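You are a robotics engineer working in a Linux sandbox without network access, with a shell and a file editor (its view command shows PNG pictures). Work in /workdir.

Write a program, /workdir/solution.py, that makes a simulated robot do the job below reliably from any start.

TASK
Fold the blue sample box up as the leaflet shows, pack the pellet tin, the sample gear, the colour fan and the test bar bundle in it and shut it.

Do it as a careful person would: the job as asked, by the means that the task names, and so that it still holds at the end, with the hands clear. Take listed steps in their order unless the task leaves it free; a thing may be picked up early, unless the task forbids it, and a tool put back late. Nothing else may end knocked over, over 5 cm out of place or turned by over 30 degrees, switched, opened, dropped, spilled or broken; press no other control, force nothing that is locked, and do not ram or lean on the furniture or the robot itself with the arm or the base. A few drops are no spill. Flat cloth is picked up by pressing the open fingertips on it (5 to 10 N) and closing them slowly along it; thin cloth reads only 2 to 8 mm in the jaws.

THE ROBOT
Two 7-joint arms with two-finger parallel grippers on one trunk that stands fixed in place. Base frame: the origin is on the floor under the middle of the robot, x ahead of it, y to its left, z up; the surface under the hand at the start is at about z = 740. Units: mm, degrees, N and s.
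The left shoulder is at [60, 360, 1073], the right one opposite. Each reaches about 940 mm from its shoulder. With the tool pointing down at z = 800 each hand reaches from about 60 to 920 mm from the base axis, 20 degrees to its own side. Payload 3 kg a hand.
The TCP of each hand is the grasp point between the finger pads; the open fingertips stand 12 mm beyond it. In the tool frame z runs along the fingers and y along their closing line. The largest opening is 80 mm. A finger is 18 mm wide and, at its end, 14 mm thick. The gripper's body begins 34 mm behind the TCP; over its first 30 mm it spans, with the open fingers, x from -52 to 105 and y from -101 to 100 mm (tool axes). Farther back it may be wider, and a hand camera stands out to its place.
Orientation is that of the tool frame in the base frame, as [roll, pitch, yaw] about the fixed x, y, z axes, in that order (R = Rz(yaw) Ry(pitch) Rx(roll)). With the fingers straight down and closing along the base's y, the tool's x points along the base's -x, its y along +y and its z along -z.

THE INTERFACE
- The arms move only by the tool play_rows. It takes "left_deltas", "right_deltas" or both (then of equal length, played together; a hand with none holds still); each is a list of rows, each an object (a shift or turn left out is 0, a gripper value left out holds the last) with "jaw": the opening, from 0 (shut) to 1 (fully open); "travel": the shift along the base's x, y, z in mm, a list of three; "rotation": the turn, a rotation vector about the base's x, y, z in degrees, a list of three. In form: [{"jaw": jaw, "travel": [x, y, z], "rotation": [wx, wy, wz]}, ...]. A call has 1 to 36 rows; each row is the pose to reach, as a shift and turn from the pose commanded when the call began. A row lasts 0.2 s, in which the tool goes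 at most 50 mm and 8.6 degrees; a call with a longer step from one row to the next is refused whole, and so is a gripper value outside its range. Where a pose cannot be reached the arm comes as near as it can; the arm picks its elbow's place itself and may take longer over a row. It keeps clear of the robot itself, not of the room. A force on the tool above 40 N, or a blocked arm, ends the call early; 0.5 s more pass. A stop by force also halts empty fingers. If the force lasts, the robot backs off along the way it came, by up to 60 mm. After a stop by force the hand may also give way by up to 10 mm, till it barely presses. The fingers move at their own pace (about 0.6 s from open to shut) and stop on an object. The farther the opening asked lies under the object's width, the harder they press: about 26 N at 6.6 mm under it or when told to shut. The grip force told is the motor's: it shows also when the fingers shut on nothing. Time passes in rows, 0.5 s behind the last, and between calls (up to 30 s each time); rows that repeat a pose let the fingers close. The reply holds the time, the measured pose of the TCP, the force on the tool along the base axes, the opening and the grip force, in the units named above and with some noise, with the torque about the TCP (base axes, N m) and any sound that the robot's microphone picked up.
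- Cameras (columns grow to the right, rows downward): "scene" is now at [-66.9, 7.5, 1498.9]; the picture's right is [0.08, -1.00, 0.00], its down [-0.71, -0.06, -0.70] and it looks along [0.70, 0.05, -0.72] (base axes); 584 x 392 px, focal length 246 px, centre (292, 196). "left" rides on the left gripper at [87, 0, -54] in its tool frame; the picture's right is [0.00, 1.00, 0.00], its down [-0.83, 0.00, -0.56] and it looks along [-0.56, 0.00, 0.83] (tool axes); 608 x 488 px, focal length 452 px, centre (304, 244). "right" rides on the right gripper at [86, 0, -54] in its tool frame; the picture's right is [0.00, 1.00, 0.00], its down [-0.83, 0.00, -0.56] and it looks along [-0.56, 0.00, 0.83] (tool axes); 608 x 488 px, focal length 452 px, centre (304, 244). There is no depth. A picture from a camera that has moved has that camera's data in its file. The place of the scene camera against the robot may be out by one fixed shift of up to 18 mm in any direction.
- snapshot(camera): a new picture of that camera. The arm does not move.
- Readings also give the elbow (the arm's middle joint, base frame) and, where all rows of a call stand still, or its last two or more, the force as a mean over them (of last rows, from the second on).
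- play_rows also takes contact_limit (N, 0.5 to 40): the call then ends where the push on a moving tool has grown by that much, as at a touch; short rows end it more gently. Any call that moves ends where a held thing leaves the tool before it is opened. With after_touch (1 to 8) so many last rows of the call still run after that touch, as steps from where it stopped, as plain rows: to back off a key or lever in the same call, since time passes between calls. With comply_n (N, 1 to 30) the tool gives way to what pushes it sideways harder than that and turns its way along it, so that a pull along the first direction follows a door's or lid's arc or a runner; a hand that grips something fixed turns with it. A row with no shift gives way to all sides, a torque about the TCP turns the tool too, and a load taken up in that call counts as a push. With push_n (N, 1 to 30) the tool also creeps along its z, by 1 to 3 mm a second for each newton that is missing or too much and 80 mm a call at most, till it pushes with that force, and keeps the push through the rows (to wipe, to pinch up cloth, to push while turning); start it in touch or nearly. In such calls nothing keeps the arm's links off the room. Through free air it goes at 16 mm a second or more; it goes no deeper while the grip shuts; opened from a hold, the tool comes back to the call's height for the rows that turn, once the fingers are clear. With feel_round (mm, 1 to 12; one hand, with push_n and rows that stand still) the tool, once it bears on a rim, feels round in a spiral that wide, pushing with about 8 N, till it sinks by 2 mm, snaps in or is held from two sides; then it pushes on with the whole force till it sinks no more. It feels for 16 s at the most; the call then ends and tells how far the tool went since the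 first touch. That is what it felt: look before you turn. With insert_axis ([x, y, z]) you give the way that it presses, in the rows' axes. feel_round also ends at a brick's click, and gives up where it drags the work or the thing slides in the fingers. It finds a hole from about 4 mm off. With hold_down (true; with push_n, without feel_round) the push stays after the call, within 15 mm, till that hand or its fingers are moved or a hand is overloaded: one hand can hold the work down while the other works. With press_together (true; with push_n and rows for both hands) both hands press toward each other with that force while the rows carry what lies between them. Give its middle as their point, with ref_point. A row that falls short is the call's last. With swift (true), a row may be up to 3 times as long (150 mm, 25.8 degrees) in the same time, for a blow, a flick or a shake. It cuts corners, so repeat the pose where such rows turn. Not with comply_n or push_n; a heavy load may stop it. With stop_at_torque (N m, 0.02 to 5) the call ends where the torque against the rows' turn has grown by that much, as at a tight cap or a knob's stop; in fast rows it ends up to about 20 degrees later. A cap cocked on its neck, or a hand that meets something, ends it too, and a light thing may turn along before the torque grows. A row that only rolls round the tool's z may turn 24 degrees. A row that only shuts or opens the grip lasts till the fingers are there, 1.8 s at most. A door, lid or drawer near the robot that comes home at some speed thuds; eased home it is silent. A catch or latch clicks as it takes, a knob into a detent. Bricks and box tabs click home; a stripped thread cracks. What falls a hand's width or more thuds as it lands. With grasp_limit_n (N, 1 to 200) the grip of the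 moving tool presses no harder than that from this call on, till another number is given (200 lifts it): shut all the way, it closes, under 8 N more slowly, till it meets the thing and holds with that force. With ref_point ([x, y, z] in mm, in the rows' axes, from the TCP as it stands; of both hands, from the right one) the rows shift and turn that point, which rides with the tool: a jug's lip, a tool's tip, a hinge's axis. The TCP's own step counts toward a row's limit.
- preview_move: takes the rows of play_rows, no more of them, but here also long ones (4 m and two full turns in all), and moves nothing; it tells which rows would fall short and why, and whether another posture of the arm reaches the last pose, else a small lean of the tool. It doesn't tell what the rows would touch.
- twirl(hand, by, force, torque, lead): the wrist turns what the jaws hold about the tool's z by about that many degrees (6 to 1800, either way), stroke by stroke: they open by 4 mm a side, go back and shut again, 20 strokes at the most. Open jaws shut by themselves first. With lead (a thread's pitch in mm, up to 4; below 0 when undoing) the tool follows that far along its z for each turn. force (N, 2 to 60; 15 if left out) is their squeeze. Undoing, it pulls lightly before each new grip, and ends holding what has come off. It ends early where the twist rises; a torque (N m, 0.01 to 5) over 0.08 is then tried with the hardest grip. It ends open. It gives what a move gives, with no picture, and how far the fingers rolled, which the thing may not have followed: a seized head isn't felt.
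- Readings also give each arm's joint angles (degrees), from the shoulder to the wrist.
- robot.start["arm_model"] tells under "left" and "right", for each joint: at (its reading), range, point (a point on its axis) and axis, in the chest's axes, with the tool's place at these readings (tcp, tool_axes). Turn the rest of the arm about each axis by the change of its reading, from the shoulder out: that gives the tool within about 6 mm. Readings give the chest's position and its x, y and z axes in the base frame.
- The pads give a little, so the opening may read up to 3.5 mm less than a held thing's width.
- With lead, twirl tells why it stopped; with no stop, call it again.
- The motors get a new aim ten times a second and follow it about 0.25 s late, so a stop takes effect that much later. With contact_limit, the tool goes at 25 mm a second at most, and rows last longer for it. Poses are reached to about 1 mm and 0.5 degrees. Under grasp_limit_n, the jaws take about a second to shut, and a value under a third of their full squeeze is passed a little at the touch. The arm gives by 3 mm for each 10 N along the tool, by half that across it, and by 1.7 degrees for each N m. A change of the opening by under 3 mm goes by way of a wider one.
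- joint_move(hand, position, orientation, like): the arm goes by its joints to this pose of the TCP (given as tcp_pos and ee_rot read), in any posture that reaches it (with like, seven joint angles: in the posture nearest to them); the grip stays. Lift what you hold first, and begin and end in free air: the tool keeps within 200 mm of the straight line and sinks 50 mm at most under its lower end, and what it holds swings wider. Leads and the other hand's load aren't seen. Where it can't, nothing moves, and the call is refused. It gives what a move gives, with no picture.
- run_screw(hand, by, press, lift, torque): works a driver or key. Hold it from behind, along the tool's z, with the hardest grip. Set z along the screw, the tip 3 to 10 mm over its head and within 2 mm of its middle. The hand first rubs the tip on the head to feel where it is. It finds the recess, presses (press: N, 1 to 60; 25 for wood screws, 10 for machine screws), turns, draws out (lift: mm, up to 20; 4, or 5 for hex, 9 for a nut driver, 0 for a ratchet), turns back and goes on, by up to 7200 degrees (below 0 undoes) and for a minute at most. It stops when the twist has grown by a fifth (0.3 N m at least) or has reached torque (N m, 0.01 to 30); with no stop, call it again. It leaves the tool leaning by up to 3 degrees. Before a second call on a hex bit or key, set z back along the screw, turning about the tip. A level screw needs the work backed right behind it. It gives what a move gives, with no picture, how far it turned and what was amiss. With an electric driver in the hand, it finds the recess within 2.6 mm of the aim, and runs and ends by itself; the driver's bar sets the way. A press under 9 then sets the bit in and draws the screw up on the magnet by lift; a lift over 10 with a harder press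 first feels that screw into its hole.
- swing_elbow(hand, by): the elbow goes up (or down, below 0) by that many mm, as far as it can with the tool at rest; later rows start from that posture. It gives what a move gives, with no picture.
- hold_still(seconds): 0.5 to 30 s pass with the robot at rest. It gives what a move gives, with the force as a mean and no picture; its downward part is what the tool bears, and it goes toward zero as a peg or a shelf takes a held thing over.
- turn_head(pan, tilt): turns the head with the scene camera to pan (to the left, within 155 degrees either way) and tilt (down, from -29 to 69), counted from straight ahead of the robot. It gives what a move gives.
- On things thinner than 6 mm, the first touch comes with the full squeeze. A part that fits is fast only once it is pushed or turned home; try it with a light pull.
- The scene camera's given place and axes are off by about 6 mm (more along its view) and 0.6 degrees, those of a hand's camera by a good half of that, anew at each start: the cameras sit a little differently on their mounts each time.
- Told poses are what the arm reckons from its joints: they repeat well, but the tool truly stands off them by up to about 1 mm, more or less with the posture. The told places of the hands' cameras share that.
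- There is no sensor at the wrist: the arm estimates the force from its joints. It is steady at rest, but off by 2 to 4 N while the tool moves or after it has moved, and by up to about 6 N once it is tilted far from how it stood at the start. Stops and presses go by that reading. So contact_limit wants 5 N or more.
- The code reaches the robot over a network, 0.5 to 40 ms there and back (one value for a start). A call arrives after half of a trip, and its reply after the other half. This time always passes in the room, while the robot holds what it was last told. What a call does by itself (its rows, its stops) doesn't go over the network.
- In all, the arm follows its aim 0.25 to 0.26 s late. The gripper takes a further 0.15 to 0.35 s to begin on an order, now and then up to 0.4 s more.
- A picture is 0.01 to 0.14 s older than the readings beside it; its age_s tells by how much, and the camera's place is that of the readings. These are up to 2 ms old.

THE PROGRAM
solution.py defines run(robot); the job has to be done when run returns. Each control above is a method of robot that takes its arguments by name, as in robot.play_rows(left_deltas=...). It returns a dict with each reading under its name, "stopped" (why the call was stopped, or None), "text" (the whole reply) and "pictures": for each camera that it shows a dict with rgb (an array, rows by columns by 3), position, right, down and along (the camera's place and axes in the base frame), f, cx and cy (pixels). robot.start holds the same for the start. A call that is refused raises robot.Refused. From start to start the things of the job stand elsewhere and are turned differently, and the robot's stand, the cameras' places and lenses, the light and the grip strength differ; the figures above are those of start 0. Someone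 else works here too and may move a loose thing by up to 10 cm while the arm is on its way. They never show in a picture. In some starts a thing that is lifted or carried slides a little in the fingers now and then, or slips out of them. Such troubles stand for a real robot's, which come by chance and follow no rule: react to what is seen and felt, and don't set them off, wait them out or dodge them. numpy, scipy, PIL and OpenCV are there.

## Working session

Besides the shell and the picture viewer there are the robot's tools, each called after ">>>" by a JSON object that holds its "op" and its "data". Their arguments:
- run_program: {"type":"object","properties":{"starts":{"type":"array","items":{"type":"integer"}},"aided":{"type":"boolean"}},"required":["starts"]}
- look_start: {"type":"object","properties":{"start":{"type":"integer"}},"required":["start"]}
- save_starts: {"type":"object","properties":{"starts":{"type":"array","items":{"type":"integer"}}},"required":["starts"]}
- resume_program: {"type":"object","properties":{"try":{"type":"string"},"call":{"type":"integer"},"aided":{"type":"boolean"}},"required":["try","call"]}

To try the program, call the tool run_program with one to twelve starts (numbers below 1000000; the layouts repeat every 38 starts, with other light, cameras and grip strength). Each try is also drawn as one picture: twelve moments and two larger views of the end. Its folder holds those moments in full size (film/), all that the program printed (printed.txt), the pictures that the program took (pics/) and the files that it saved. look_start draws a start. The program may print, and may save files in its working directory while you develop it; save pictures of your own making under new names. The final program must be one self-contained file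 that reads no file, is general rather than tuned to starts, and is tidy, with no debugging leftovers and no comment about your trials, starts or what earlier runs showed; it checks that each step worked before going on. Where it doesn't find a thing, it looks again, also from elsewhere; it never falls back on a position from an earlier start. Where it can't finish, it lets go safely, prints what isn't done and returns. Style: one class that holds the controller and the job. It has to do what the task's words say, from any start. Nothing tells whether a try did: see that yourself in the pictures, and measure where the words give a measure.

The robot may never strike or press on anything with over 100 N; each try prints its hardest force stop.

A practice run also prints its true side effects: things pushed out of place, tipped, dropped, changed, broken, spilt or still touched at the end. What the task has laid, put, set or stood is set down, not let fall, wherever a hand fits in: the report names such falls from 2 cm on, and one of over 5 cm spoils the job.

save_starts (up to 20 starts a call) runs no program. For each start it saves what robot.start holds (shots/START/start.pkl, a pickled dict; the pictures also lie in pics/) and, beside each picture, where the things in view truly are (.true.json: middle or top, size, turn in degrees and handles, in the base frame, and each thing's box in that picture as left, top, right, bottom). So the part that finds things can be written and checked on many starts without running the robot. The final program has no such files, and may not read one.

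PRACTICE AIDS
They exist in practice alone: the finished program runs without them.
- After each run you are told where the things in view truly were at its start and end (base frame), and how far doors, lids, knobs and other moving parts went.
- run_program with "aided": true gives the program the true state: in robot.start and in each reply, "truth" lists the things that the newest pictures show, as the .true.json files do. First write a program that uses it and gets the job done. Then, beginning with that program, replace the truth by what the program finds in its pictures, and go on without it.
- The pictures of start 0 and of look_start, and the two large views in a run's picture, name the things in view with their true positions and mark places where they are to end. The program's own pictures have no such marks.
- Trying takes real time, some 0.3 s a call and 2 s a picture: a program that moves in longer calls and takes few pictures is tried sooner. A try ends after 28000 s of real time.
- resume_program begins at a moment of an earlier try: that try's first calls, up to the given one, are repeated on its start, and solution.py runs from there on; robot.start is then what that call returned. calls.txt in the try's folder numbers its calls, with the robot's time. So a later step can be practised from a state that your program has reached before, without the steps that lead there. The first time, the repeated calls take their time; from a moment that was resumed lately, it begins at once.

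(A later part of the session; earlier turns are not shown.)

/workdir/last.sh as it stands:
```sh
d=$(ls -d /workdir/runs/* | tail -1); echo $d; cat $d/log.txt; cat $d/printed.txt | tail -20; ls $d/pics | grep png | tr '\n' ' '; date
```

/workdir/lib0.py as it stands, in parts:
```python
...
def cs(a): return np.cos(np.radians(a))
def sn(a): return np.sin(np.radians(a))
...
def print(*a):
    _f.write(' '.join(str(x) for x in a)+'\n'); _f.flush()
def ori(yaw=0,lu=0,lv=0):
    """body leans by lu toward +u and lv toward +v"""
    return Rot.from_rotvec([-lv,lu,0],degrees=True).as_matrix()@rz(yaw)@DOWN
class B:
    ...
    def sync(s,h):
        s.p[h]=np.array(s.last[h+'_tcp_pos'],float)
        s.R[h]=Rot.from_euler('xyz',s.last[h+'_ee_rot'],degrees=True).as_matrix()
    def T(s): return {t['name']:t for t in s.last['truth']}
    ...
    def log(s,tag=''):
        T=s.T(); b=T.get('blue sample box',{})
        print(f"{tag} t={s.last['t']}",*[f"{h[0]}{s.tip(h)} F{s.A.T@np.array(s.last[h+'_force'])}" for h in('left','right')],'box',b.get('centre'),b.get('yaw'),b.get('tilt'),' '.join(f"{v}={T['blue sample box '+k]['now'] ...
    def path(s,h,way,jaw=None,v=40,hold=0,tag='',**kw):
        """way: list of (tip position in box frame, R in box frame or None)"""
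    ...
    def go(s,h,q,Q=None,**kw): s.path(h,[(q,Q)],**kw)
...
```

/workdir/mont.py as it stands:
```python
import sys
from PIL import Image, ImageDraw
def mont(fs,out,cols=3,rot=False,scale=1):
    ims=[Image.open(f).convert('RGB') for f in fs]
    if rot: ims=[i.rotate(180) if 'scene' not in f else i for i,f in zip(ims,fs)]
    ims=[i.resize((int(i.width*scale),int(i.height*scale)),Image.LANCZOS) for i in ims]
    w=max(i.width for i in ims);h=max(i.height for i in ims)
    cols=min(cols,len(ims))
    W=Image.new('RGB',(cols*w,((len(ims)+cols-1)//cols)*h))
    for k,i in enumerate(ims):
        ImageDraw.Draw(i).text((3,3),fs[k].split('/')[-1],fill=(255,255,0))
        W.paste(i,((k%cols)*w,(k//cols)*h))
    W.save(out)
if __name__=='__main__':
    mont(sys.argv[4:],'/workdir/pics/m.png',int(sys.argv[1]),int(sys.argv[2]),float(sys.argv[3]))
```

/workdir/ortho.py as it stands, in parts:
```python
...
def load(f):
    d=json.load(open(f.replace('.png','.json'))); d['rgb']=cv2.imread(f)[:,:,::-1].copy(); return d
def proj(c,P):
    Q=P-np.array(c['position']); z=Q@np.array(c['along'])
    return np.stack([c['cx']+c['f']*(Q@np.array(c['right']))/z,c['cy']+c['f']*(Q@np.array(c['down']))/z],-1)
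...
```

>>> {"op": "run_program", "data": {"starts": [0], "aided": true}}

```text
start 0: the program ran to its end; ended at 96 s after 44 calls; force stops 0; side effects: sb box is still touched; picture: runs/007_start0/film.png
truly, at the start (base frame, mm): blue sample box middle [618.0, 35.0, 741.0], turned 16.0 degrees; pellet tin middle [589.0, -271.0, 749.0], turned -36.0 degrees; blue sample box inside top [617.0, 37.0, 743.0], turned 16.0 degrees; sample gear middle [726.0, -230.0, 748.0], turned 174.0 degrees; colour fan middle [639.0, 438.0, 748.0], turned -140.0 degrees; test bar bundle middle [752.0, 361.0, 748.0], turned -43.0 degrees; blue sample box lid middle [558.0, 246.0, 741.0], turned to 0.0 degrees (shut 90.0, open 0.0); blue sample box inner wall middle [664.0, -128.0, 741.0], turned to 0.0 degrees (shut 90.0, open 0.0); blue sample box wall top middle [657.0, -100.0, 741.0], turned to -0.0 degrees (shut 90.0, open 0.0); blue sample box left front ear middle [536.0, -105.0, 741.0], turned to -0.0 degrees (shut 90.0, open 0.0); blue sample box lid flap middle [530.0, 345.0, 741.0], turned to 0.0 degrees (shut 90.0, open 0.0); blue sample box front wall middle [649.0, -73.0, 741.0], turned to -0.0 degrees (shut 90.0, open 0.0); blue sample box right lid wing middle [660.0, 279.0, 741.0], turned to 0.0 degrees (shut 90.0, open 0.0); blue sample box left lid wing middle [454.0, 220.0, 741.0], turned to 0.0 degrees (shut 90.0, open 0.0); blue sample box back wall middle [587.0, 143.0, 741.0], turned to -0.0 degrees (shut 90.0, open 0.0); blue sample box right back ear middle [700.0, 175.0, 741.0], turned to 0.0 degrees (shut 90.0, open 0.0)
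truly, at the end (base frame, mm): blue sample box middle [623.0, 36.0, 741.0], turned 17.0 degrees; pellet tin middle [589.0, -271.0, 749.0], turned -36.0 degrees; sample gear middle [726.0, -230.0, 748.0], turned 174.0 degrees; colour fan middle [639.0, 438.0, 748.0], turned -140.0 degrees; test bar bundle middle [752.0, 361.0, 748.0], turned -43.0 degrees; blue sample box left side middle [524.0, 5.0, 764.0], turned to 61.5 degrees (shut 90.0, open 0.0); blue sample box back wall middle [590.0, 143.0, 741.0], turned to 0.1 degrees (shut 90.0, open 0.0); blue sample box right side middle [735.0, 70.0, 742.0], turned to 0.1 degrees (shut 90.0, open 0.0); blue sample box left back ear middle [491.0, 112.0, 764.0], turned to 0.1 degrees (shut 90.0, open 0.0); blue sample box left front ear middle [558.0, -102.0, 764.0], turned to -0.0 degrees (shut 90.0, open 0.0); blue sample box lid middle [559.0, 245.0, 742.0], turned to -0.1 degrees (shut 90.0, open 0.0); blue sample box front wall middle [657.0, -71.0, 742.0], turned to -0.0 degrees (shut 90.0, open 0.0); blue sample box right lid wing middle [660.0, 280.0, 742.0], turned to 0.0 degrees (shut 90.0, open 0.0); blue sample box left lid wing middle [456.0, 217.0, 742.0], turned to -0.0 degrees (shut 90.0, open 0.0); blue sample box lid flap middle [529.0, 343.0, 742.0], turned to 0.0 degrees (shut 90.0, open 0.0); leaflet middle [969.0, 139.0, 873.0], turned -76.0 degrees
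truly, parts that move: blue sample box lid turns from 90 (shut) to 0 (open) degrees: 0 at the start, -0.1 to 0 on the way, -0.1 at the end; blue sample box inner wall turns from 90 (shut) to 0 (open) degrees: 0 at the start, 0 to 0 on the way, 0 at the end; blue sample box wall top turns from 90 (shut) to 0 (open) degrees: -0 at the start, -0 to -0 on the way, -0 at the end; blue sample box left front ear turns from 90 (shut) to 0 (open) degrees: -0 at the start, -0 to -0 on the way, -0 at the end; blue sample box lid flap turns from 90 (shut) to 0 (open) degrees: 0 at the start, 0 to 0 on the way, 0 at the end; blue sample box front wall turns from 90 (shut) to 0 (open) degrees: -0 at the start, -0 to -0 on the way, -0 at the end; blue sample box right lid wing turns from 90 (shut) to 0 (open) degrees: 0 at the start, 0 to 0 on the way, 0 at the end; blue sample box left lid wing turns from 90 (shut) to 0 (open) degrees: 0 at the start, 0 to 0 on the way, -0 at the end
```

```bash
cd /workdir; ./last.sh | tail -n +9; python3 mont.py 2 1 1.3 $(ls runs/007*/pics/*left.png | tail -4)
```

```text
 t=21.8 l[39.5 49.7 29.7] F[-1.3  1.   2. ] r[ -20.  -300.5  149.9] F[-0.6 -0.7 -0.2] box [618.0, 35.0, 741.0] 16.0 0  
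 t=24.9 l[40.3 49.6  7.2] F[-6.6  3.4 22.7] r[ -20.3 -300.3  150.3] F[-0.8 -1.4  0.5] box [618.0, 35.0, 741.0] 16.0 0  
 t=27.3 l[40.4 49.5  7.2] F[-6.3  2.7 22. ] r[-158.2   -0.    19.8] F[ 0.5 -0.8  0.4] box [618.0, 35.0, 741.0] 16.0 0  
 t=28.8 l[40.4 49.5  7.2] F[-5.8  2.7 21.7] r[-157.7   -0.     1.1] F[ 0.3 -1.1  0.7] box [618.0, 35.0, 741.0] 16.0 0  
 t=31.0 l[42.1 49.5  7.3] F[-3.4  3.  20.7] r[-149.1   -0.4    0.6] F[-7.7 -1.3  3.9] box [620.0, 36.0, 741.0] 16.0 0  
 t=33.3 l[42.4 49.1  7.4] F[-1.9  2.6 21.1] r[-140.1    0.1   25.2] F[-1.4 -0.9  0.7] box [621.0, 36.0, 741.0] 16.0 0  
 t=34.0 l[42.4 49.1  7.4] F[-1.1  2.1 20.2] r[-158.6   -0.1   20. ] F[0.6 0.2 1.5] box [621.0, 36.0, 741.0] 16.0 0  
 t=35.6 l[42.4 49.1  7.4] F[-2.   1.5 20.9] r[-158.2   -0.1    1.1] F[ 0.3 -0.7 -0.4] box [621.0, 36.0, 741.0] 16.0 0  
 t=37.7 l[42.4 49.1  7.4] F[-1.5  1.7 20.5] r[-148.2   -0.4    0.7] F[-5.1  0.1  2.3] box [621.0, 36.0, 741.0] 16.0 0  
 t=38.9 l[42.6 49.1  7.4] F[-1.2  1.1 19.4] r[-140.     0.1   25.1] F[-0.9 -1.2  0.5] box [621.0, 36.0, 741.0] 16.0 0  
 t=39.6 l[42.6 49.1  7.4] F[-1.5  0.7 19.8] r[-158.    -0.2   20.3] F[-0.5  0.2  1.3] box [621.0, 36.0, 741.0] 16.0 0  
 t=41.2 l[42.6 49.   7.4] F[-2.3  0.9 20.4] r[-158.1   -0.1    1.5] F[-0.5 -1.4  0.7] box [621.0, 36.0, 741.0] 16.0 0  
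 t=43.5 l[43.4 48.9  7.3] F[ 1.1  1.4 18.8] r[-146.9   -0.2    0.8] F[-11.5  -1.1   2.1] box [622.0, 36.0, 741.0] 17.0 0  
 t=44.6 l[44.4 49.2  7.2] F[ 1.8  0.4 19.6] r[-136.8   -0.4   25.5] F[-0.3 -1.2  0.9] box [624.0, 36.0, 741.0] 17.0 0 LS=4.4 
 t=45.4 l[44.4 49.2  7.2] F[ 3.   0.7 18.9] r[-158.    -0.5   19.8] F[-0.2 -0.2  0.7] box [624.0, 36.0, 741.0] 17.0 0 LS=4.4 
 t=46.9 l[44.3 49.2  7.2] F[ 2.9 -0.  18.6] r[-158.2   -0.2    0.9] F[-0.2 -1.7  1.1] box [624.0, 36.0, 741.0] 17.0 0 LS=4.4 
 t=49.3 l[44.3 49.2  7.2] F[ 2.5 -0.3 18.7] r[-145.9   -0.4    0.3] F[-8.2 -2.1  1.9] box [623.0, 36.0, 741.0] 17.0 0 LS=3.4 
 t=50.4 l[44.2 49.1  7.2] F[ 2.4 -0.4 18.7] r[-139.8   -1.2   23.4] F[-4.9  0.3 -2.1] box [624.0, 36.0, 741.0] 17.0 0 LS=29.7 
45 t=51.4 l[44.2 49.1  7.2] F[ 2.6 -0.3 19. ] r[-136.1   -0.8   31.4] F[-4.7 -1.4 -1.6] box [624.0, 36.0, 741.0] 17.0 0 LS=37.6 
60 t=52.5 l[44.2 49.1  7.2] F[ 2.7 -0.6 18.9] r[-126.7   -0.4   40.6] F[-9.1 -1.7  4.2] box [624.0, 36.0, 741.0] 17.0 0 LS=52.8 
75 t=53.6 l[44.2 49.1  7.2] F[ 2.6 -0.5 19. ] r[-114.2   -0.1   45.4] F[-6.2 -0.4  2.9] box [624.0, 36.0, 741.0] 17.0 0 LS=69.3 
90 t=54.8 l[44.2 49.1  7.2] F[ 2.5 -0.4 19.5] r[-101.8   -0.2   46.8] F[-4.8  0.7  1.8] box [624.0, 36.0, 741.0] 17.0 0 LS=83.8 
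 t=56.7 l[44.2 49.1  7.2] F[ 2.   0.7 19.8] r[-159.9   -0.5   35.3] F[-0.4 -0.4  1.2] box [624.0, 36.0, 741.0] 17.0 0 LS=40.0 
 t=60.2 l[44.1 49.2  7.2] F[ 2.   0.7 19.7] r[-159.9   -0.6   35.2] F[-0.9  0.2  0.9] box [624.0, 36.0, 741.0] 17.0 0 LS=40.0 
push t=63.6 l[44.1 49.2  7.2] F[ 2.2 -0.7 19.1] r[-101.6    0.7   35.4] F[-3.5 -0.2  1.4] box [624.0, 36.0, 741.0] 17.0 0 LS=84.1 
 t=65.9 l[44.1 49.2  7.2] F[ 1.2 -0.3 18.5] r[-160.     0.1   29.7] F[-0.6  0.2  1.1] box [624.0, 36.0, 741.0] 17.0 0 LS=42.7 
push t=69.5 l[44.1 49.2  7.2] F[ 1.7  1.  19.2] r[-92.    0.9  34.9] F[-5.1  0.   1.7] box [624.0, 36.0, 741.0] 17.0 0 LS=97.6 
 t=72.0 l[44.  49.2  7.2] F[ 1.8  0.7 19.3] r[-160.1   -0.5   30.4] F[-0.  -0.1  0.3] box [624.0, 36.0, 741.0] 17.0 0 LS=48.2 
push t=76.0 l[44.  49.2  7.2] F[ 2.1 -0.3 19.7] r[-82.3   0.2  34.3] F[-4.9 -0.6  1.7] box [624.0, 36.0, 741.0] 17.0 0 LS=113.6 
 t=78.7 l[44.  49.2  7.2] F[ 1.4  0.  19.4] r[-159.9   -0.2   30.8] F[-0.5 -1.1  1.5] box [624.0, 36.0, 741.0] 17.0 0 LS=57.0 
push t=82.6 l[43.9 49.2  7.2] F[ 2.1 -0.2 20.3] r[-77.9   0.1  34. ] F[-5.4 -0.4  1.1] box [624.0, 36.0, 741.0] 17.0 0 LS=120.0  right hand out of reach, approached as far as the arm can: row 17 (row 17: the arm would meet the other arm; short by 6.0 mm and 0.0 degrees)
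 t=85.6 l[43.9 49.2  7.2] F[ 1.2 -0.  20.4] r[-166.5   -0.1   29.9] F[-0.4 -0.1  0.9] box [624.0, 36.0, 741.0] 17.0 0 LS=61.5 
 t=96.1 l[43.8 49.2  7.2] F[ 0.9  0.1 20.4] r[-166.5   -0.2   29.8] F[-0.7 -0.5  0.6] box [623.0, 36.0, 741.0] 17.0 0 LS=61.5 
67.5883994102478
000_left.png 000_right.png 000_scene.png 004_left.png 006_left.png 009_left.png 011_left.png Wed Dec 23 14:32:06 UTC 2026
```

View /workdir/pics/m.png

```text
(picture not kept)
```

```bash
cd /workdir; cat lib0.py > solution.py; cat >> solution.py <<'E'
def run(robot):
    b=B(robot); t0=time.time()
    b.go('left',[30,70,30],ori(90,0,35),jaw=.2)
    b.go('left',[30,70,-2],v=3,hold=2)
    Q=ori(90,-2.5,0)
    def pad(u,z,g=40): return [u+g,-30,z+g*sn(2.5)]
    for d,v in ((4,10),(6,10),(8,10),(8,15)):
        b.go('right',pad(-149,20),Q,jaw=1)
        b.go('right',pad(-149,1.3),v=4)
        b.go('right',pad(-143+d,1.3),hold=1,v=2)
        b.path('right',[(pad(-91.5-(51.5-d)*cs(a),1.3+48*sn(a)),None) for a in (10,20,30)],v=v+1)
        if b.T()['blue sample box left side']['now']>15:break
    b.path('right',[(pad(-91.5-48*cs(a),1+44*sn(a)),None) for a in (45,60,75,90)],v=8)
    b.go('right',pad(-150,30),v=10)
    b.go('right',pad(-92,35),v=10)
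    b.last=robot.hold_still(seconds=30);b.log()
    b.go('right',pad(-150,30),v=10)
    for k in range(2):
        b.path('right',[(pad(-92,35),None),(pad(-150,30),None)]*3,v=20,hold=2)
    b.go('right',pad(-150,30,0),jaw=0,hold=3)
    for a in (90,110,130,140,150,160,170):
        b.go('right',[-91.5-40*cs(a)-14-1.5*sn(a),-30,1.5+40*sn(a)-1.5*cs(a)],v=8,tag=a)
    b.path('right',[([-91.5-40*cs(a)-14-1.5*sn(a),-30,1.5+40*sn(a)-1.5*cs(a)],None) for a in (150,120,90)]+[([-160,-30,40],None)],v=8,hold=2)
    b.last=robot.hold_still(seconds=20);b.log()
    print(time.time()-t0)
E
```

```text
(no output)
```

>>> {"op": "run_program", "data": {"starts": [0], "aided": true}}

```text
start 0: the program ran to its end; ended at 111 s after 35 calls; force stops 0; side effects: sb box is still touched; picture: runs/008_start0/film.png
truly, at the start (base frame, mm): blue sample box middle [618.0, 35.0, 741.0], turned 16.0 degrees; pellet tin middle [589.0, -271.0, 749.0], turned -36.0 degrees; blue sample box inside top [617.0, 37.0, 743.0], turned 16.0 degrees; sample gear middle [726.0, -230.0, 748.0], turned 174.0 degrees; colour fan middle [639.0, 438.0, 748.0], turned -140.0 degrees; test bar bundle middle [752.0, 361.0, 748.0], turned -43.0 degrees; blue sample box lid middle [558.0, 246.0, 741.0], turned to 0.0 degrees (shut 90.0, open 0.0); blue sample box inner wall middle [664.0, -128.0, 741.0], turned to 0.0 degrees (shut 90.0, open 0.0); blue sample box wall top middle [657.0, -100.0, 741.0], turned to -0.0 degrees (shut 90.0, open 0.0); blue sample box left front ear middle [536.0, -105.0, 741.0], turned to -0.0 degrees (shut 90.0, open 0.0); blue sample box lid flap middle [530.0, 345.0, 741.0], turned to 0.0 degrees (shut 90.0, open 0.0); blue sample box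 front wall middle [649.0, -73.0, 741.0], turned to -0.0 degrees (shut 90.0, open 0.0); blue sample box right lid wing middle [660.0, 279.0, 741.0], turned to 0.0 degrees (shut 90.0, open 0.0); blue sample box left lid wing middle [454.0, 220.0, 741.0], turned to 0.0 degrees (shut 90.0, open 0.0); blue sample box back wall middle [587.0, 143.0, 741.0], turned to -0.0 degrees (shut 90.0, open 0.0); blue sample box right back ear middle [700.0, 175.0, 741.0], turned to 0.0 degrees (shut 90.0, open 0.0)
truly, at the end (base frame, mm): blue sample box middle [622.0, 36.0, 741.0], turned 17.0 degrees; pellet tin middle [589.0, -271.0, 749.0], turned -36.0 degrees; blue sample box inside top [621.0, 38.0, 743.0], turned 17.0 degrees; colour fan middle [639.0, 438.0, 748.0], turned -140.0 degrees; test bar bundle middle [752.0, 361.0, 748.0], turned -43.0 degrees; blue sample box back wall middle [589.0, 143.0, 741.0], turned to 0.2 degrees (shut 90.0, open 0.0); blue sample box left side middle [510.0, 2.0, 742.0], turned to 0.5 degrees (shut 90.0, open 0.0); blue sample box right back ear middle [701.0, 177.0, 742.0], turned to 0.5 degrees (shut 90.0, open 0.0); blue sample box left front ear middle [543.0, -106.0, 742.0], turned to -0.0 degrees (shut 90.0, open 0.0); blue sample box right side middle [734.0, 70.0, 742.0], turned to 0.1 degrees (shut 90.0, open 0.0); blue sample box lid middle [558.0, 246.0, 742.0], turned to -0.2 degrees (shut 90.0, open 0.0); blue sample box left back ear middle [478.0, 109.0, 742.0], turned to 0.1 degrees (shut 90.0, open 0.0); blue sample box right lid wing middle [660.0, 280.0, 742.0], turned to -0.0 degrees (shut 90.0, open 0.0); blue sample box front wall middle [655.0, -71.0, 742.0], turned to 0.1 degrees (shut 90.0, open 0.0); blue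 sample box left lid wing middle [455.0, 218.0, 742.0], turned to -0.0 degrees (shut 90.0, open 0.0); blue sample box right front ear middle [767.0, -38.0, 742.0], turned to -0.0 degrees (shut 90.0, open 0.0)
truly, parts that move: blue sample box lid turns from 90 (shut) to 0 (open) degrees: 0 at the start, -0.2 to 0 on the way, -0.2 at the end; blue sample box inner wall turns from 90 (shut) to 0 (open) degrees: 0 at the start, 0 to 0 on the way, -0 at the end; blue sample box wall top turns from 90 (shut) to 0 (open) degrees: -0 at the start, -0 to -0 on the way, -0 at the end; blue sample box left front ear turns from 90 (shut) to 0 (open) degrees: -0 at the start, -0 to -0 on the way, -0 at the end; blue sample box lid flap turns from 90 (shut) to 0 (open) degrees: 0 at the start, 0 to 0 on the way, 0 at the end; blue sample box front wall turns from 90 (shut) to 0 (open) degrees: -0 at the start, -0 to 0.1 on the way, 0.1 at the end; blue sample box right lid wing turns from 90 (shut) to 0 (open) degrees: 0 at the start, 0 to 0 on the way, -0 at the end; blue sample box left lid wing turns from 90 (shut) to 0 (open) degrees: 0 at the start, 0 to 0 on the way, -0 at the end
```

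```bash
cd /workdir; ./last.sh
```

```text
/workdir/runs/008_start0
 t=3.4 l[30.6 69.8 30.2] F[-1.3  1.   2.9] r[ -70.6 -209.8  280.2] F[-0.5 -0.5  0.1] box [618.0, 35.0, 741.0] 16.0 0  
 t=6.5 l[30.3 69.4  7.8] F[-7.3  4.  25.9] r[ -71.  -209.8  280.5] F[-0.  -1.1  1.3] box [618.0, 35.0, 741.0] 16.0 0  
 t=9.9 l[30.4 69.3  7.7] F[-8.8  3.8 26.7] r[-110.   -30.1   22.6] F[-0.1  0.   0.1] box [618.0, 35.0, 741.0] 16.0 0  
 t=11.4 l[30.5 69.3  7.7] F[-7.8  3.5 26.2] r[-109.7  -29.5    3. ] F[-0.6 -0.2 -1. ] box [618.0, 35.0, 741.0] 16.0 0  
 t=13.1 l[31.1 69.1  8. ] F[-5.3  1.8 25.1] r[-101.2  -30.5    2.9] F[-4.9 -1.   0.2] box [619.0, 35.0, 741.0] 16.0 0  
 t=14.3 l[31.3 69.1  8. ] F[-5.   1.8 25.1] r[-93.  -29.7  27.4] F[-0.1 -2.4  1.3] box [620.0, 35.0, 741.0] 16.0 0 LS=1.0 
 t=15.0 l[31.3 69.1  8. ] F[-5.3  1.9 25. ] r[-109.2  -30.3   22.5] F[-0.6 -1.1  1.5] box [620.0, 35.0, 741.0] 16.0 0 LS=1.0 
 t=16.6 l[31.4 69.   8. ] F[-4.3  1.6 25. ] r[-109.6  -29.4    3.1] F[-0.3 -0.4  0.4] box [620.0, 35.0, 741.0] 16.0 0 LS=1.0 
 t=18.5 l[32.3 68.9  7.7] F[-2.4 -0.1 22.9] r[-99.3 -30.5   2.3] F[-5.1 -1.   1. ] box [621.0, 36.0, 741.0] 16.0 0  
 t=19.7 l[32.6 68.9  7.7] F[-1.7 -0.1 23. ] r[-90.8 -29.8  27.3] F[ 1.3 -0.2  0.8] box [621.0, 36.0, 741.0] 17.0 0  
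 t=20.4 l[32.6 68.9  7.7] F[-1.8  0.2 22.1] r[-109.7  -30.6   22.4] F[-0.1  0.3  0.4] box [621.0, 36.0, 741.0] 17.0 0  
 t=21.9 l[32.7 68.9  7.7] F[-1.8  0.5 23. ] r[-109.6  -29.8    3.1] F[ 0.3 -1.   0.4] box [621.0, 36.0, 741.0] 17.0 0  
 t=24.1 l[33. 69.  8.] F[-0.1 -0.4 23.8] r[-98.  -30.    2.8] F[-8.7 -3.2  1.6] box [622.0, 36.0, 741.0] 17.0 0  
 t=25.2 l[33.2 69.1  8. ] F[-0.9 -0.  23.4] r[-89.3 -30.   27.5] F[-0.7  0.6  1.1] box [622.0, 36.0, 741.0] 17.0 0 LS=1.2 
 t=26.1 l[33.2 69.1  8. ] F[-0.4  0.1 22. ] r[-109.4  -30.2   21.9] F[ 0.  -0.9 -0.1] box [622.0, 36.0, 741.0] 17.0 0 LS=1.2 
 t=27.7 l[33.1 69.1  8. ] F[-0.9 -0.  22.9] r[-108.9  -30.     3.3] F[-0.3  0.2  0.6] box [622.0, 36.0, 741.0] 17.0 0 LS=1.2 
 t=29.8 l[33.2 69.1  8. ] F[-0.5 -0.3 22.6] r[-97.7 -30.1   2.8] F[-5.8 -0.4  1.2] box [622.0, 36.0, 741.0] 17.0 0 LS=0.6 
 t=31.0 l[33.2 69.1  8. ] F[-1.   0.3 22.5] r[-89.8 -30.   27.2] F[ 0.7 -0.5  0.5] box [622.0, 36.0, 741.0] 17.0 0  
 t=32.9 l[33.2 69.1  8. ] F[-1.2  1.1 23.3] r[-51.6 -30.   46.4] F[-1.1 -0.9  0.6] box [622.0, 36.0, 741.0] 17.0 0  
 t=34.8 l[33.2 69.1  8. ] F[ 0.4  0.4 22.3] r[-109.7  -29.6   32.6] F[-0.3 -1.  -0.1] box [622.0, 36.0, 741.0] 17.0 0  
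 t=36.6 l[33.2 69.1  8. ] F[-0.8  0.8 23.2] r[-52.1 -29.7  36.7] F[-0.4 -0.7  0.2] box [622.0, 36.0, 741.0] 17.0 0  
 t=67.1 l[33.  69.1  8. ] F[-1.3  0.7 22.5] r[-52.2 -29.9  36.8] F[-0.9  0.2  0.2] box [622.0, 36.0, 741.0] 17.0 0  
 t=68.9 l[33.  69.1  8. ] F[-0.8  0.9 22.5] r[-110.   -29.4   32.6] F[ 0.9 -0.5 -0.2] box [622.0, 36.0, 741.0] 17.0 0  
 t=73.4 l[33.  69.1  8. ] F[-1.2  0.3 23.3] r[-110.2  -30.    31.9] F[ 0.2 -0.2  0.4] box [622.0, 36.0, 741.0] 17.0 0  
 t=77.9 l[33.  69.1  8. ] F[-1.3  0.2 23.3] r[-110.2  -30.4   31.9] F[ 0.3 -1.2  0.2] box [622.0, 36.0, 741.0] 17.0 0  
 t=79.5 l[32.9 69.1  8. ] F[-2.   0.3 23.4] r[-150.2  -30.1   30.3] F[-0.6 -0.8  0.6] box [622.0, 36.0, 741.0] 17.0 0  
90 t=81.2 l[32.9 69.1  8. ] F[-2.   0.5 24. ] r[-107.5  -29.7   41.6] F[-0.4 -0.1 -0.8] box [622.0, 36.0, 741.0] 17.0 0  
110 t=82.2 l[32.9 69.1  8. ] F[-1.9 -0.1 24.4] r[-93.5 -29.6  39.9] F[-1.2 -0.8  0.2] box [622.0, 36.0, 741.0] 17.0 0  
130 t=83.1 l[32.9 69.1  8. ] F[-1.5 -0.2 24.5] r[-81.6 -29.9  33.7] F[-1.6 -0.8 -0.3] box [622.0, 36.0, 741.0] 17.0 0  
140 t=83.8 l[32.9 69.1  8. ] F[-2.2  0.7 25.9] r[-76.3 -30.2  28.5] F[-0.6  0.6  0.1] box [622.0, 36.0, 741.0] 17.0 0  
150 t=84.6 l[32.9 69.1  8. ] F[-1.7  0.5 25. ] r[-72.2 -30.2  23.1] F[ 0.5 -1.  -0.1] box [622.0, 36.0, 741.0] 17.0 0  
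160 t=85.3 l[32.9 69.1  8. ] F[-1.9  0.3 24.7] r[-68.5 -30.   16.9] F[0.1 0.1 0.9] box [622.0, 36.0, 741.0] 17.0 0  
170 t=86.1 l[32.9 69.1  8. ] F[-1.4 -0.1 24.3] r[-66.8 -29.2   9.9] F[-1.7 -0.8  0.4] box [622.0, 36.0, 741.0] 17.0 0  
 t=90.0 l[32.9 69.1  8. ] F[-1.4 -0.  23.9] r[-160.2  -30.2   40.4] F[-0.8 -1.1  1.8] box [622.0, 36.0, 741.0] 17.0 0  
 t=110.5 l[32.9 69.2  8. ] F[-1.2  0.3 24.2] r[-160.2  -30.1   40.4] F[-0.3 -0.8  0.7] box [622.0, 36.0, 741.0] 17.0 0  
68.8825376033783
000_left.png 000_right.png 000_scene.png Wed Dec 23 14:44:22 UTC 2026
```

```bash
cd /workdir; cat lib0.py > solution.py; cat >> solution.py <<'E'
def run(robot):
    b=B(robot); t0=time.time()
    ang=lambda n:b.T()['blue sample box '+n]['now']
    b.go('left',[30,60,30],ori(90,0,35),jaw=.2)
    b.go('left',[30,60,8],v=5)
    b.go('left',[25,61,-2],v=3,hold=2)
    V=0
    for f,v in ((9,3),(12,3),(15,3),(18,8)):
        b.go('right',[-143-14.3-4,V,20],ori(90,1,0),jaw=0)
        b.go('right',[-143-14.3-4,V,0.9],v=4)
        b.go('right',[-143-14.3+2,V,0.9],v=2)
        try:
            ax=(b.A@[1,0,0]).tolist()
            b.go('right',[-143-14.3+2,V,0.9],hold=3,push_n=f,insert_axis=ax)
            b.path('right',[([-143-14.3+2+z*z/103,V,.9+z],None) for z in (5,10,15,20,25)],v=v,push_n=f,insert_axis=ax)
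            print(b.last['text'])
        except robot.Refused as e:
            print(e); return
        if ang('left side')>15:break
    b.go('right',[-175,V,25],v=10);b.sync('right')
    if ang('left side')<5: return
    b.go('right',[-165,V,2],v=5)
    arc=lambda a,r=40:([-91.5-r*cs(a)-14-1.5*sn(a),V,1.5+r*sn(a)-1.5*cs(a)],None)
    b.path('right',[([-152,V,2],None)]+[([-91.5-14-47*cs(a),V,51*sn(a)-9],None) for a in (20,30,45,60,75,90)],v=6)
    b.go('right',[-170,V,30],v=10)
    b.go('right',[-106,V,35],v=10)
    b.last=robot.hold_still(seconds=30);b.log()
    b.go('right',[-170,V,30],v=10)
    for k in range(2):
        b.path('right',[([-106,V,35],None),([-170,V,30],None)]*3,v=20,hold=2)
    b.go('right',[-110,V,35],v=10)
    for a in (110,130,140,150,160,170):
        b.path('right',[arc(a)],v=8,tag=a)
    b.path('right',[arc(a) for a in (150,120,90)]+[([-160,V,40],None)],v=8,hold=2)
    b.last=robot.hold_still(seconds=20);b.log()
    print(time.time()-t0)
E
```

```text
(no output)
```

>>> {"op": "run_program", "data": {"starts": [0], "aided": true}}

```text
start 0: the program ran to its end; ended at 104 s after 26 calls; force stops 1, the hardest at 42 N; side effects: sb box is still touched; picture: runs/009_start0/film.png
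truly, at the start (base frame, mm): blue sample box middle [618.0, 35.0, 741.0], turned 16.0 degrees; pellet tin middle [589.0, -271.0, 749.0], turned -36.0 degrees; blue sample box inside top [617.0, 37.0, 743.0], turned 16.0 degrees; sample gear middle [726.0, -230.0, 748.0], turned 174.0 degrees; colour fan middle [639.0, 438.0, 748.0], turned -140.0 degrees; test bar bundle middle [752.0, 361.0, 748.0], turned -43.0 degrees; blue sample box lid middle [558.0, 246.0, 741.0], turned to 0.0 degrees (shut 90.0, open 0.0); blue sample box inner wall middle [664.0, -128.0, 741.0], turned to 0.0 degrees (shut 90.0, open 0.0); blue sample box wall top middle [657.0, -100.0, 741.0], turned to -0.0 degrees (shut 90.0, open 0.0); blue sample box left front ear middle [536.0, -105.0, 741.0], turned to -0.0 degrees (shut 90.0, open 0.0); blue sample box lid flap middle [530.0, 345.0, 741.0], turned to 0.0 degrees (shut 90.0, open 0.0); blue sample box front wall middle [649.0, -73.0, 741.0], turned to -0.0 degrees (shut 90.0, open 0.0); blue sample box right lid wing middle [660.0, 279.0, 741.0], turned to 0.0 degrees (shut 90.0, open 0.0); blue sample box left lid wing middle [454.0, 220.0, 741.0], turned to 0.0 degrees (shut 90.0, open 0.0); blue sample box back wall middle [587.0, 143.0, 741.0], turned to -0.0 degrees (shut 90.0, open 0.0); blue sample box right back ear middle [700.0, 175.0, 741.0], turned to 0.0 degrees (shut 90.0, open 0.0)
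truly, at the end (base frame, mm): blue sample box middle [624.0, 40.0, 741.0], turned 18.0 degrees; pellet tin middle [589.0, -271.0, 749.0], turned -36.0 degrees; blue sample box inside top [624.0, 42.0, 743.0], turned 18.0 degrees; colour fan middle [639.0, 438.0, 748.0], turned -140.0 degrees; test bar bundle middle [752.0, 361.0, 748.0], turned -43.0 degrees; blue sample box back wall middle [589.0, 147.0, 742.0], turned to 0.0 degrees (shut 90.0, open 0.0); blue sample box left side middle [531.0, 9.0, 766.0], turned to 75.9 degrees (shut 90.0, open 0.0); blue sample box right back ear middle [700.0, 183.0, 742.0], turned to 0.1 degrees (shut 90.0, open 0.0); blue sample box right side middle [735.0, 77.0, 742.0], turned to 0.1 degrees (shut 90.0, open 0.0); blue sample box left back ear middle [488.0, 111.0, 764.0], turned to -19.5 degrees (shut 90.0, open 0.0); blue sample box lid middle [556.0, 248.0, 742.0], turned to -0.0 degrees (shut 90.0, open 0.0); blue sample box right lid wing middle [656.0, 285.0, 742.0], turned to 0.0 degrees (shut 90.0, open 0.0); blue sample box front wall middle [659.0, -67.0, 742.0], turned to 0.1 degrees (shut 90.0, open 0.0); blue sample box right front ear middle [770.0, -30.0, 742.0], turned to 0.1 degrees (shut 90.0, open 0.0); blue sample box left lid wing middle [453.0, 218.0, 742.0], turned to -0.0 degrees (shut 90.0, open 0.0); blue sample box lid flap middle [524.0, 346.0, 742.0], turned to 0.0 degrees (shut 90.0, open 0.0)
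truly, parts that move: blue sample box lid turns from 90 (shut) to 0 (open) degrees: 0 at the start, -0.1 to 0 on the way, -0 at the end; blue sample box inner wall turns from 90 (shut) to 0 (open) degrees: 0 at the start, 0 to 0 on the way, 0 at the end; blue sample box wall top turns from 90 (shut) to 0 (open) degrees: -0 at the start, -0 to -0 on the way, -0 at the end; blue sample box left front ear turns from 90 (shut) to 0 (open) degrees: -0 at the start, -14.2 to -0 on the way, -4.3 at the end; blue sample box lid flap turns from 90 (shut) to 0 (open) degrees: 0 at the start, 0 to 0 on the way, 0 at the end; blue sample box front wall turns from 90 (shut) to 0 (open) degrees: -0 at the start, -0 to 0.1 on the way, 0.1 at the end; blue sample box right lid wing turns from 90 (shut) to 0 (open) degrees: 0 at the start, 0 to 0 on the way, 0 at the end; blue sample box left lid wing turns from 90 (shut) to 0 (open) degrees: 0 at the start, 0 to 0 on the way, -0 at the end
```

```bash
cd /workdir; ./last.sh | grep -v '^left_\|^right_\|^chest\|^head'
```

```text
/workdir/runs/009_start0
 t=3.4 l[30.1 60.  30.4] F[-1.3  1.   2.7] r[ -70.6 -209.9  280.2] F[-0.5 -0.3  0.2] box [618.0, 35.0, 741.0] 16.0 0  
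 t=4.9 l[29.7 59.7  8.2] F[-0.7  1.2  2.7] r[ -70.4 -209.9  280.1] F[ 0.3 -0.6  0.2] box [618.0, 35.0, 741.0] 16.0 0  
 t=6.7 l[29.6 59.7  7.8] F[ 5.5 -1.6 21.5] r[ -70.7 -209.8  280.3] F[-0.2 -1.2  1.7] box [618.0, 35.0, 741.0] 16.0 0  
 t=10.1 l[29.3 59.9  7.8] F[ 3.4 -1.9 20.8] r[-161.4    0.1   20. ] F[-0.8 -0.3  1.7] box [618.0, 35.0, 741.0] 16.0 0  
 t=11.6 l[29.3 59.9  7.8] F[ 3.3 -1.3 21.3] r[-161.3   -0.5    0.7] F[-0.8 -0.7  0.5] box [618.0, 35.0, 741.0] 16.0 0  
 t=13.0 l[29.1 59.9  7.8] F[ 3.4 -1.6 21.7] r[-156.1    0.1    1.5] F[-2.9 -0.1  0.1] box [618.0, 35.0, 741.0] 16.0 0  
 t=14.3 l[29.1 59.9  7.8] F[ 3.4 -1.4 21.5] r[-155.6    0.1    1.5] F[-8.2 -3.1  2.8] box [618.0, 35.0, 741.0] 16.0 0  
 t=16.9 l[29.3 60.   7.8] F[ 4.  -1.3 21.2] r[-150.4   -0.2   23.8] F[-8.8 -1.2 -0.8] box [618.0, 36.0, 741.0] 16.0 0 LS=26.0 
t: 16.9
right joints allow a turn about the tool's z of: [220.0, -180.0]
 t=18.0 l[29.3 60.   7.8] F[ 3.7 -1.5 21.1] r[-172.8    0.3   25.8] F[-0.  -1.9  0.9] box [618.0, 36.0, 741.0] 16.0 0 LS=6.5 
 t=19.8 l[29.2 60.1  7.8] F[ 3.7 -1.  21.1] r[-165.7   -0.8    1.3] F[0.5 0.2 0.9] box [618.0, 36.0, 741.0] 16.0 0 LS=6.5 
 t=24.1 l[30.1 60.4  7.9] F[ 5.  -1.2 20.8] r[-106.6    0.5   42.8] F[-5.2 -1.   2.8] box [619.0, 36.0, 741.0] 16.0 0 LS=88.4 
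 t=26.2 l[29.9 60.5  7.9] F[ 3.9 -0.4 20.4] r[-170.3   -0.5   29.8] F[-0.2 -1.3  0.5] box [619.0, 36.0, 741.0] 16.0 0 LS=42.2 
 t=28.1 l[29.8 60.5  7.9] F[ 4.1 -0.7 20.8] r[-106.9   -0.2   35.4] F[-3.2  0.6  2.7] box [619.0, 36.0, 741.0] 16.0 0 LS=88.5 
 t=58.7 l[29.6 60.7  7.9] F[ 2.9 -0.2 20.5] r[-107.    -0.4   35.1] F[-3.4  0.6  2.3] box [618.0, 36.0, 741.0] 17.0 0 LS=88.5 
 t=60.6 l[29.5 60.7  7.9] F[ 2.8  0.4 20.9] r[-170.    -1.    29.5] F[ 0.2 -1.2  0.8] box [618.0, 36.0, 741.0] 17.0 0 LS=51.2 
 t=66.4 l[29.4 60.7  7.9] F[ 1.5 -0.5 20.3] r[-170.4   -0.4   29.4] F[ 0.2 -0.6  0.4] box [618.0, 36.0, 741.0] 17.0 0 LS=51.2 
 t=72.1 l[29.1 60.8  7.9] F[ 2.   0.6 22. ] r[-170.6   -0.6   29.3] F[-0.2 -0.5  0.5] box [618.0, 36.0, 741.0] 17.0 0 LS=51.2 
 t=74.1 l[29.1 60.8  7.9] F[ 2.   0.2 21.8] r[-111.4    0.3   35.4] F[-2.4  0.6  1.3] box [618.0, 36.0, 741.0] 17.0 0 LS=83.7 
110 t=75.2 l[29.2 60.7  7.9] F[ 2.3 -0.8 21.1] r[-96.   -0.2  36.6] F[-6.6  0.3 -1.6] box [618.0, 36.0, 741.0] 17.0 0 LS=105.3 
130 t=76.1 l[29.3 60.7  7.9] F[ 3.4 -0.8 21.7] r[-84.5  -0.2  32.1] F[-10.6  -3.3   4. ] box [618.0, 36.0, 741.0] 17.0 0 LS=123.7 LBE=-23.0 
140 t=76.9 l[29.6 61.1  7.9] F[ 5.5 -0.  20.7] r[-80.   -0.2  29.2] F[-14.1  -1.7   8.3] box [619.0, 37.0, 741.0] 17.0 0 LS=130.8 LBE=-38.8 
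150 t=77.6 l[30.  61.6  7.9] F[ 9.3 -0.5 20.5] r[-76.3   0.   26.3] F[-19.1  -3.8  14.2] box [619.0, 37.0, 741.0] 17.0 0 LS=136.3 LFE=-2.8 LBE=-48.7 
160 t=78.4 l[30.9 62.2  7.9] F[12.2 -1.6 18.8] r[-73.5   0.2  23.7] F[-25.6  -5.6  22.9] box [620.0, 38.0, 741.0] 17.0 0 LS=140.5 LFE=-11.0 LBE=-56.2 
170 t=79.2 l[32.8 64.   8.8] F[-0.6  1.6  5. ] r[-70.1   0.9  25.1] F[-1.3  0.2  6.4] box [624.0, 40.0, 741.0] 18.0 0 LS=141.7 LFE=-14.2 LBE=-26.0 stopped in row 1 (right hand): the force on the tool passed its limit at 42 N (the readings are from after the stop) (hand on the other arm); the commanded pose is now the measured one
 t=83.0 l[32.7 64.   8.4] F[-1.3  2.4  7.9] r[-160.9   -0.1   36.6] F[-1.2 -0.6  0.4] box [624.0, 40.0, 741.0] 18.0 0 LS=75.9 LFE=-4.3 LBE=-19.5 
 t=103.5 l[32.7 63.9  8.4] F[-1.1  2.2  7.8] r[-160.9   -0.1   36.6] F[-0.7 -1.5 -0.5] box [624.0, 40.0, 741.0] 18.0 0 LS=75.9 LFE=-4.3 LBE=-19.5 
69.41742134094238
000_left.png 000_right.png 000_scene.png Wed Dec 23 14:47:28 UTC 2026
```

```bash
cd /workdir
cat > kin.py <<'E'
import numpy as np,pickle
from scipy.spatial.transform import Rotation as Rot
S=pickle.load(open('/workdir/shots/0/start.pkl','rb')); AM=S['arm_model']; CH=np.array([0,0,1073.1])
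def rot(a,t):
    a=np.array(a);a=a/np.linalg.norm(a);K=np.array([[0,-a[2],a[1]],[a[2],0,-a[0]],[-a[1],a[0],0]]);return np.eye(3)+np.sin(t)*K+(1-np.cos(t))*K@K
def fk(h,q):
    m=AM[h];R=np.eye(3);t=np.zeros(3);P=[];A=[]
    for i in range(7):
        p=np.array(m['point'][i]);a=np.array(m['axis'][i])
        P.append(R@p+t+CH);A.append(R@a)
        Ri=rot(a,np.radians(q[i]-m['at'][i]));t=t+R@(p-Ri@p);R=R@Ri
    return R@np.array(m['tcp'])+t+CH,R@np.array(m['tool_axes']).T,np.array(P),np.array(A)
def caps(h,q,sg=None):
    p,R,P,A=fk(h,q)
    sg=sg or (1 if h=='right' else -1)
    f=A[4]*(1 if h=='right' else -1); y=A[5]*sg; W=P[4]; z=R[:,2]
    return [(P[1],P[2],62),(P[3]-A[3]*55,P[3]+A[3]*55,58),(W-310*f,W-210*f,58),(W-200*f+70*y,W-40*f+90*y,32),(W-10*y,W+80*y,50),(P[6]-35*z,P[6]+75*z,45)]
E
python3 - <<'E'
from kin import *
import cv2
from ortho import proj
ims=[]
for s in (0,9):
    S=pickle.load(open(f'/workdir/shots/{s}/start.pkl','rb'))
    c=S['pictures']['scene'];im=cv2.resize(c['rgb'][:,:,::-1],None,fx=2.5,fy=2.5,interpolation=cv2.INTER_CUBIC)
    for h in('left','right'):
        q=S[h+'_joint angles'];print(fk(h,q)[0],S[h+'_tcp_pos'])
        for a,b,r in caps(h,q)[2:]:
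            for t in np.linspace(0,1,4):
                X=a+(b-a)*t;p=proj(c,X)*2.5;d=(X-c['position'])@c['along']
                cv2.circle(im,(int(p[0]),int(p[1])),int(2.5*r*c['f']/d),(0,255,0),1)
    ims.append(im[:520])
cv2.imwrite('pics/m.png',np.vstack(ims))
E
```

```text
[ 556.70062741  260.06671254 1040.30276209] [556.9, 260.5, 1040.4]
[ 607.74530448 -185.95338624 1032.23541917] [608.1, -186.1, 1032.1]
[542.2325222  251.10156583 986.80565567] [542.3, 250.9, 987.1]
[ 583.14459965 -262.44491448  973.64482398] [583.3, -262.3, 973.7]
```

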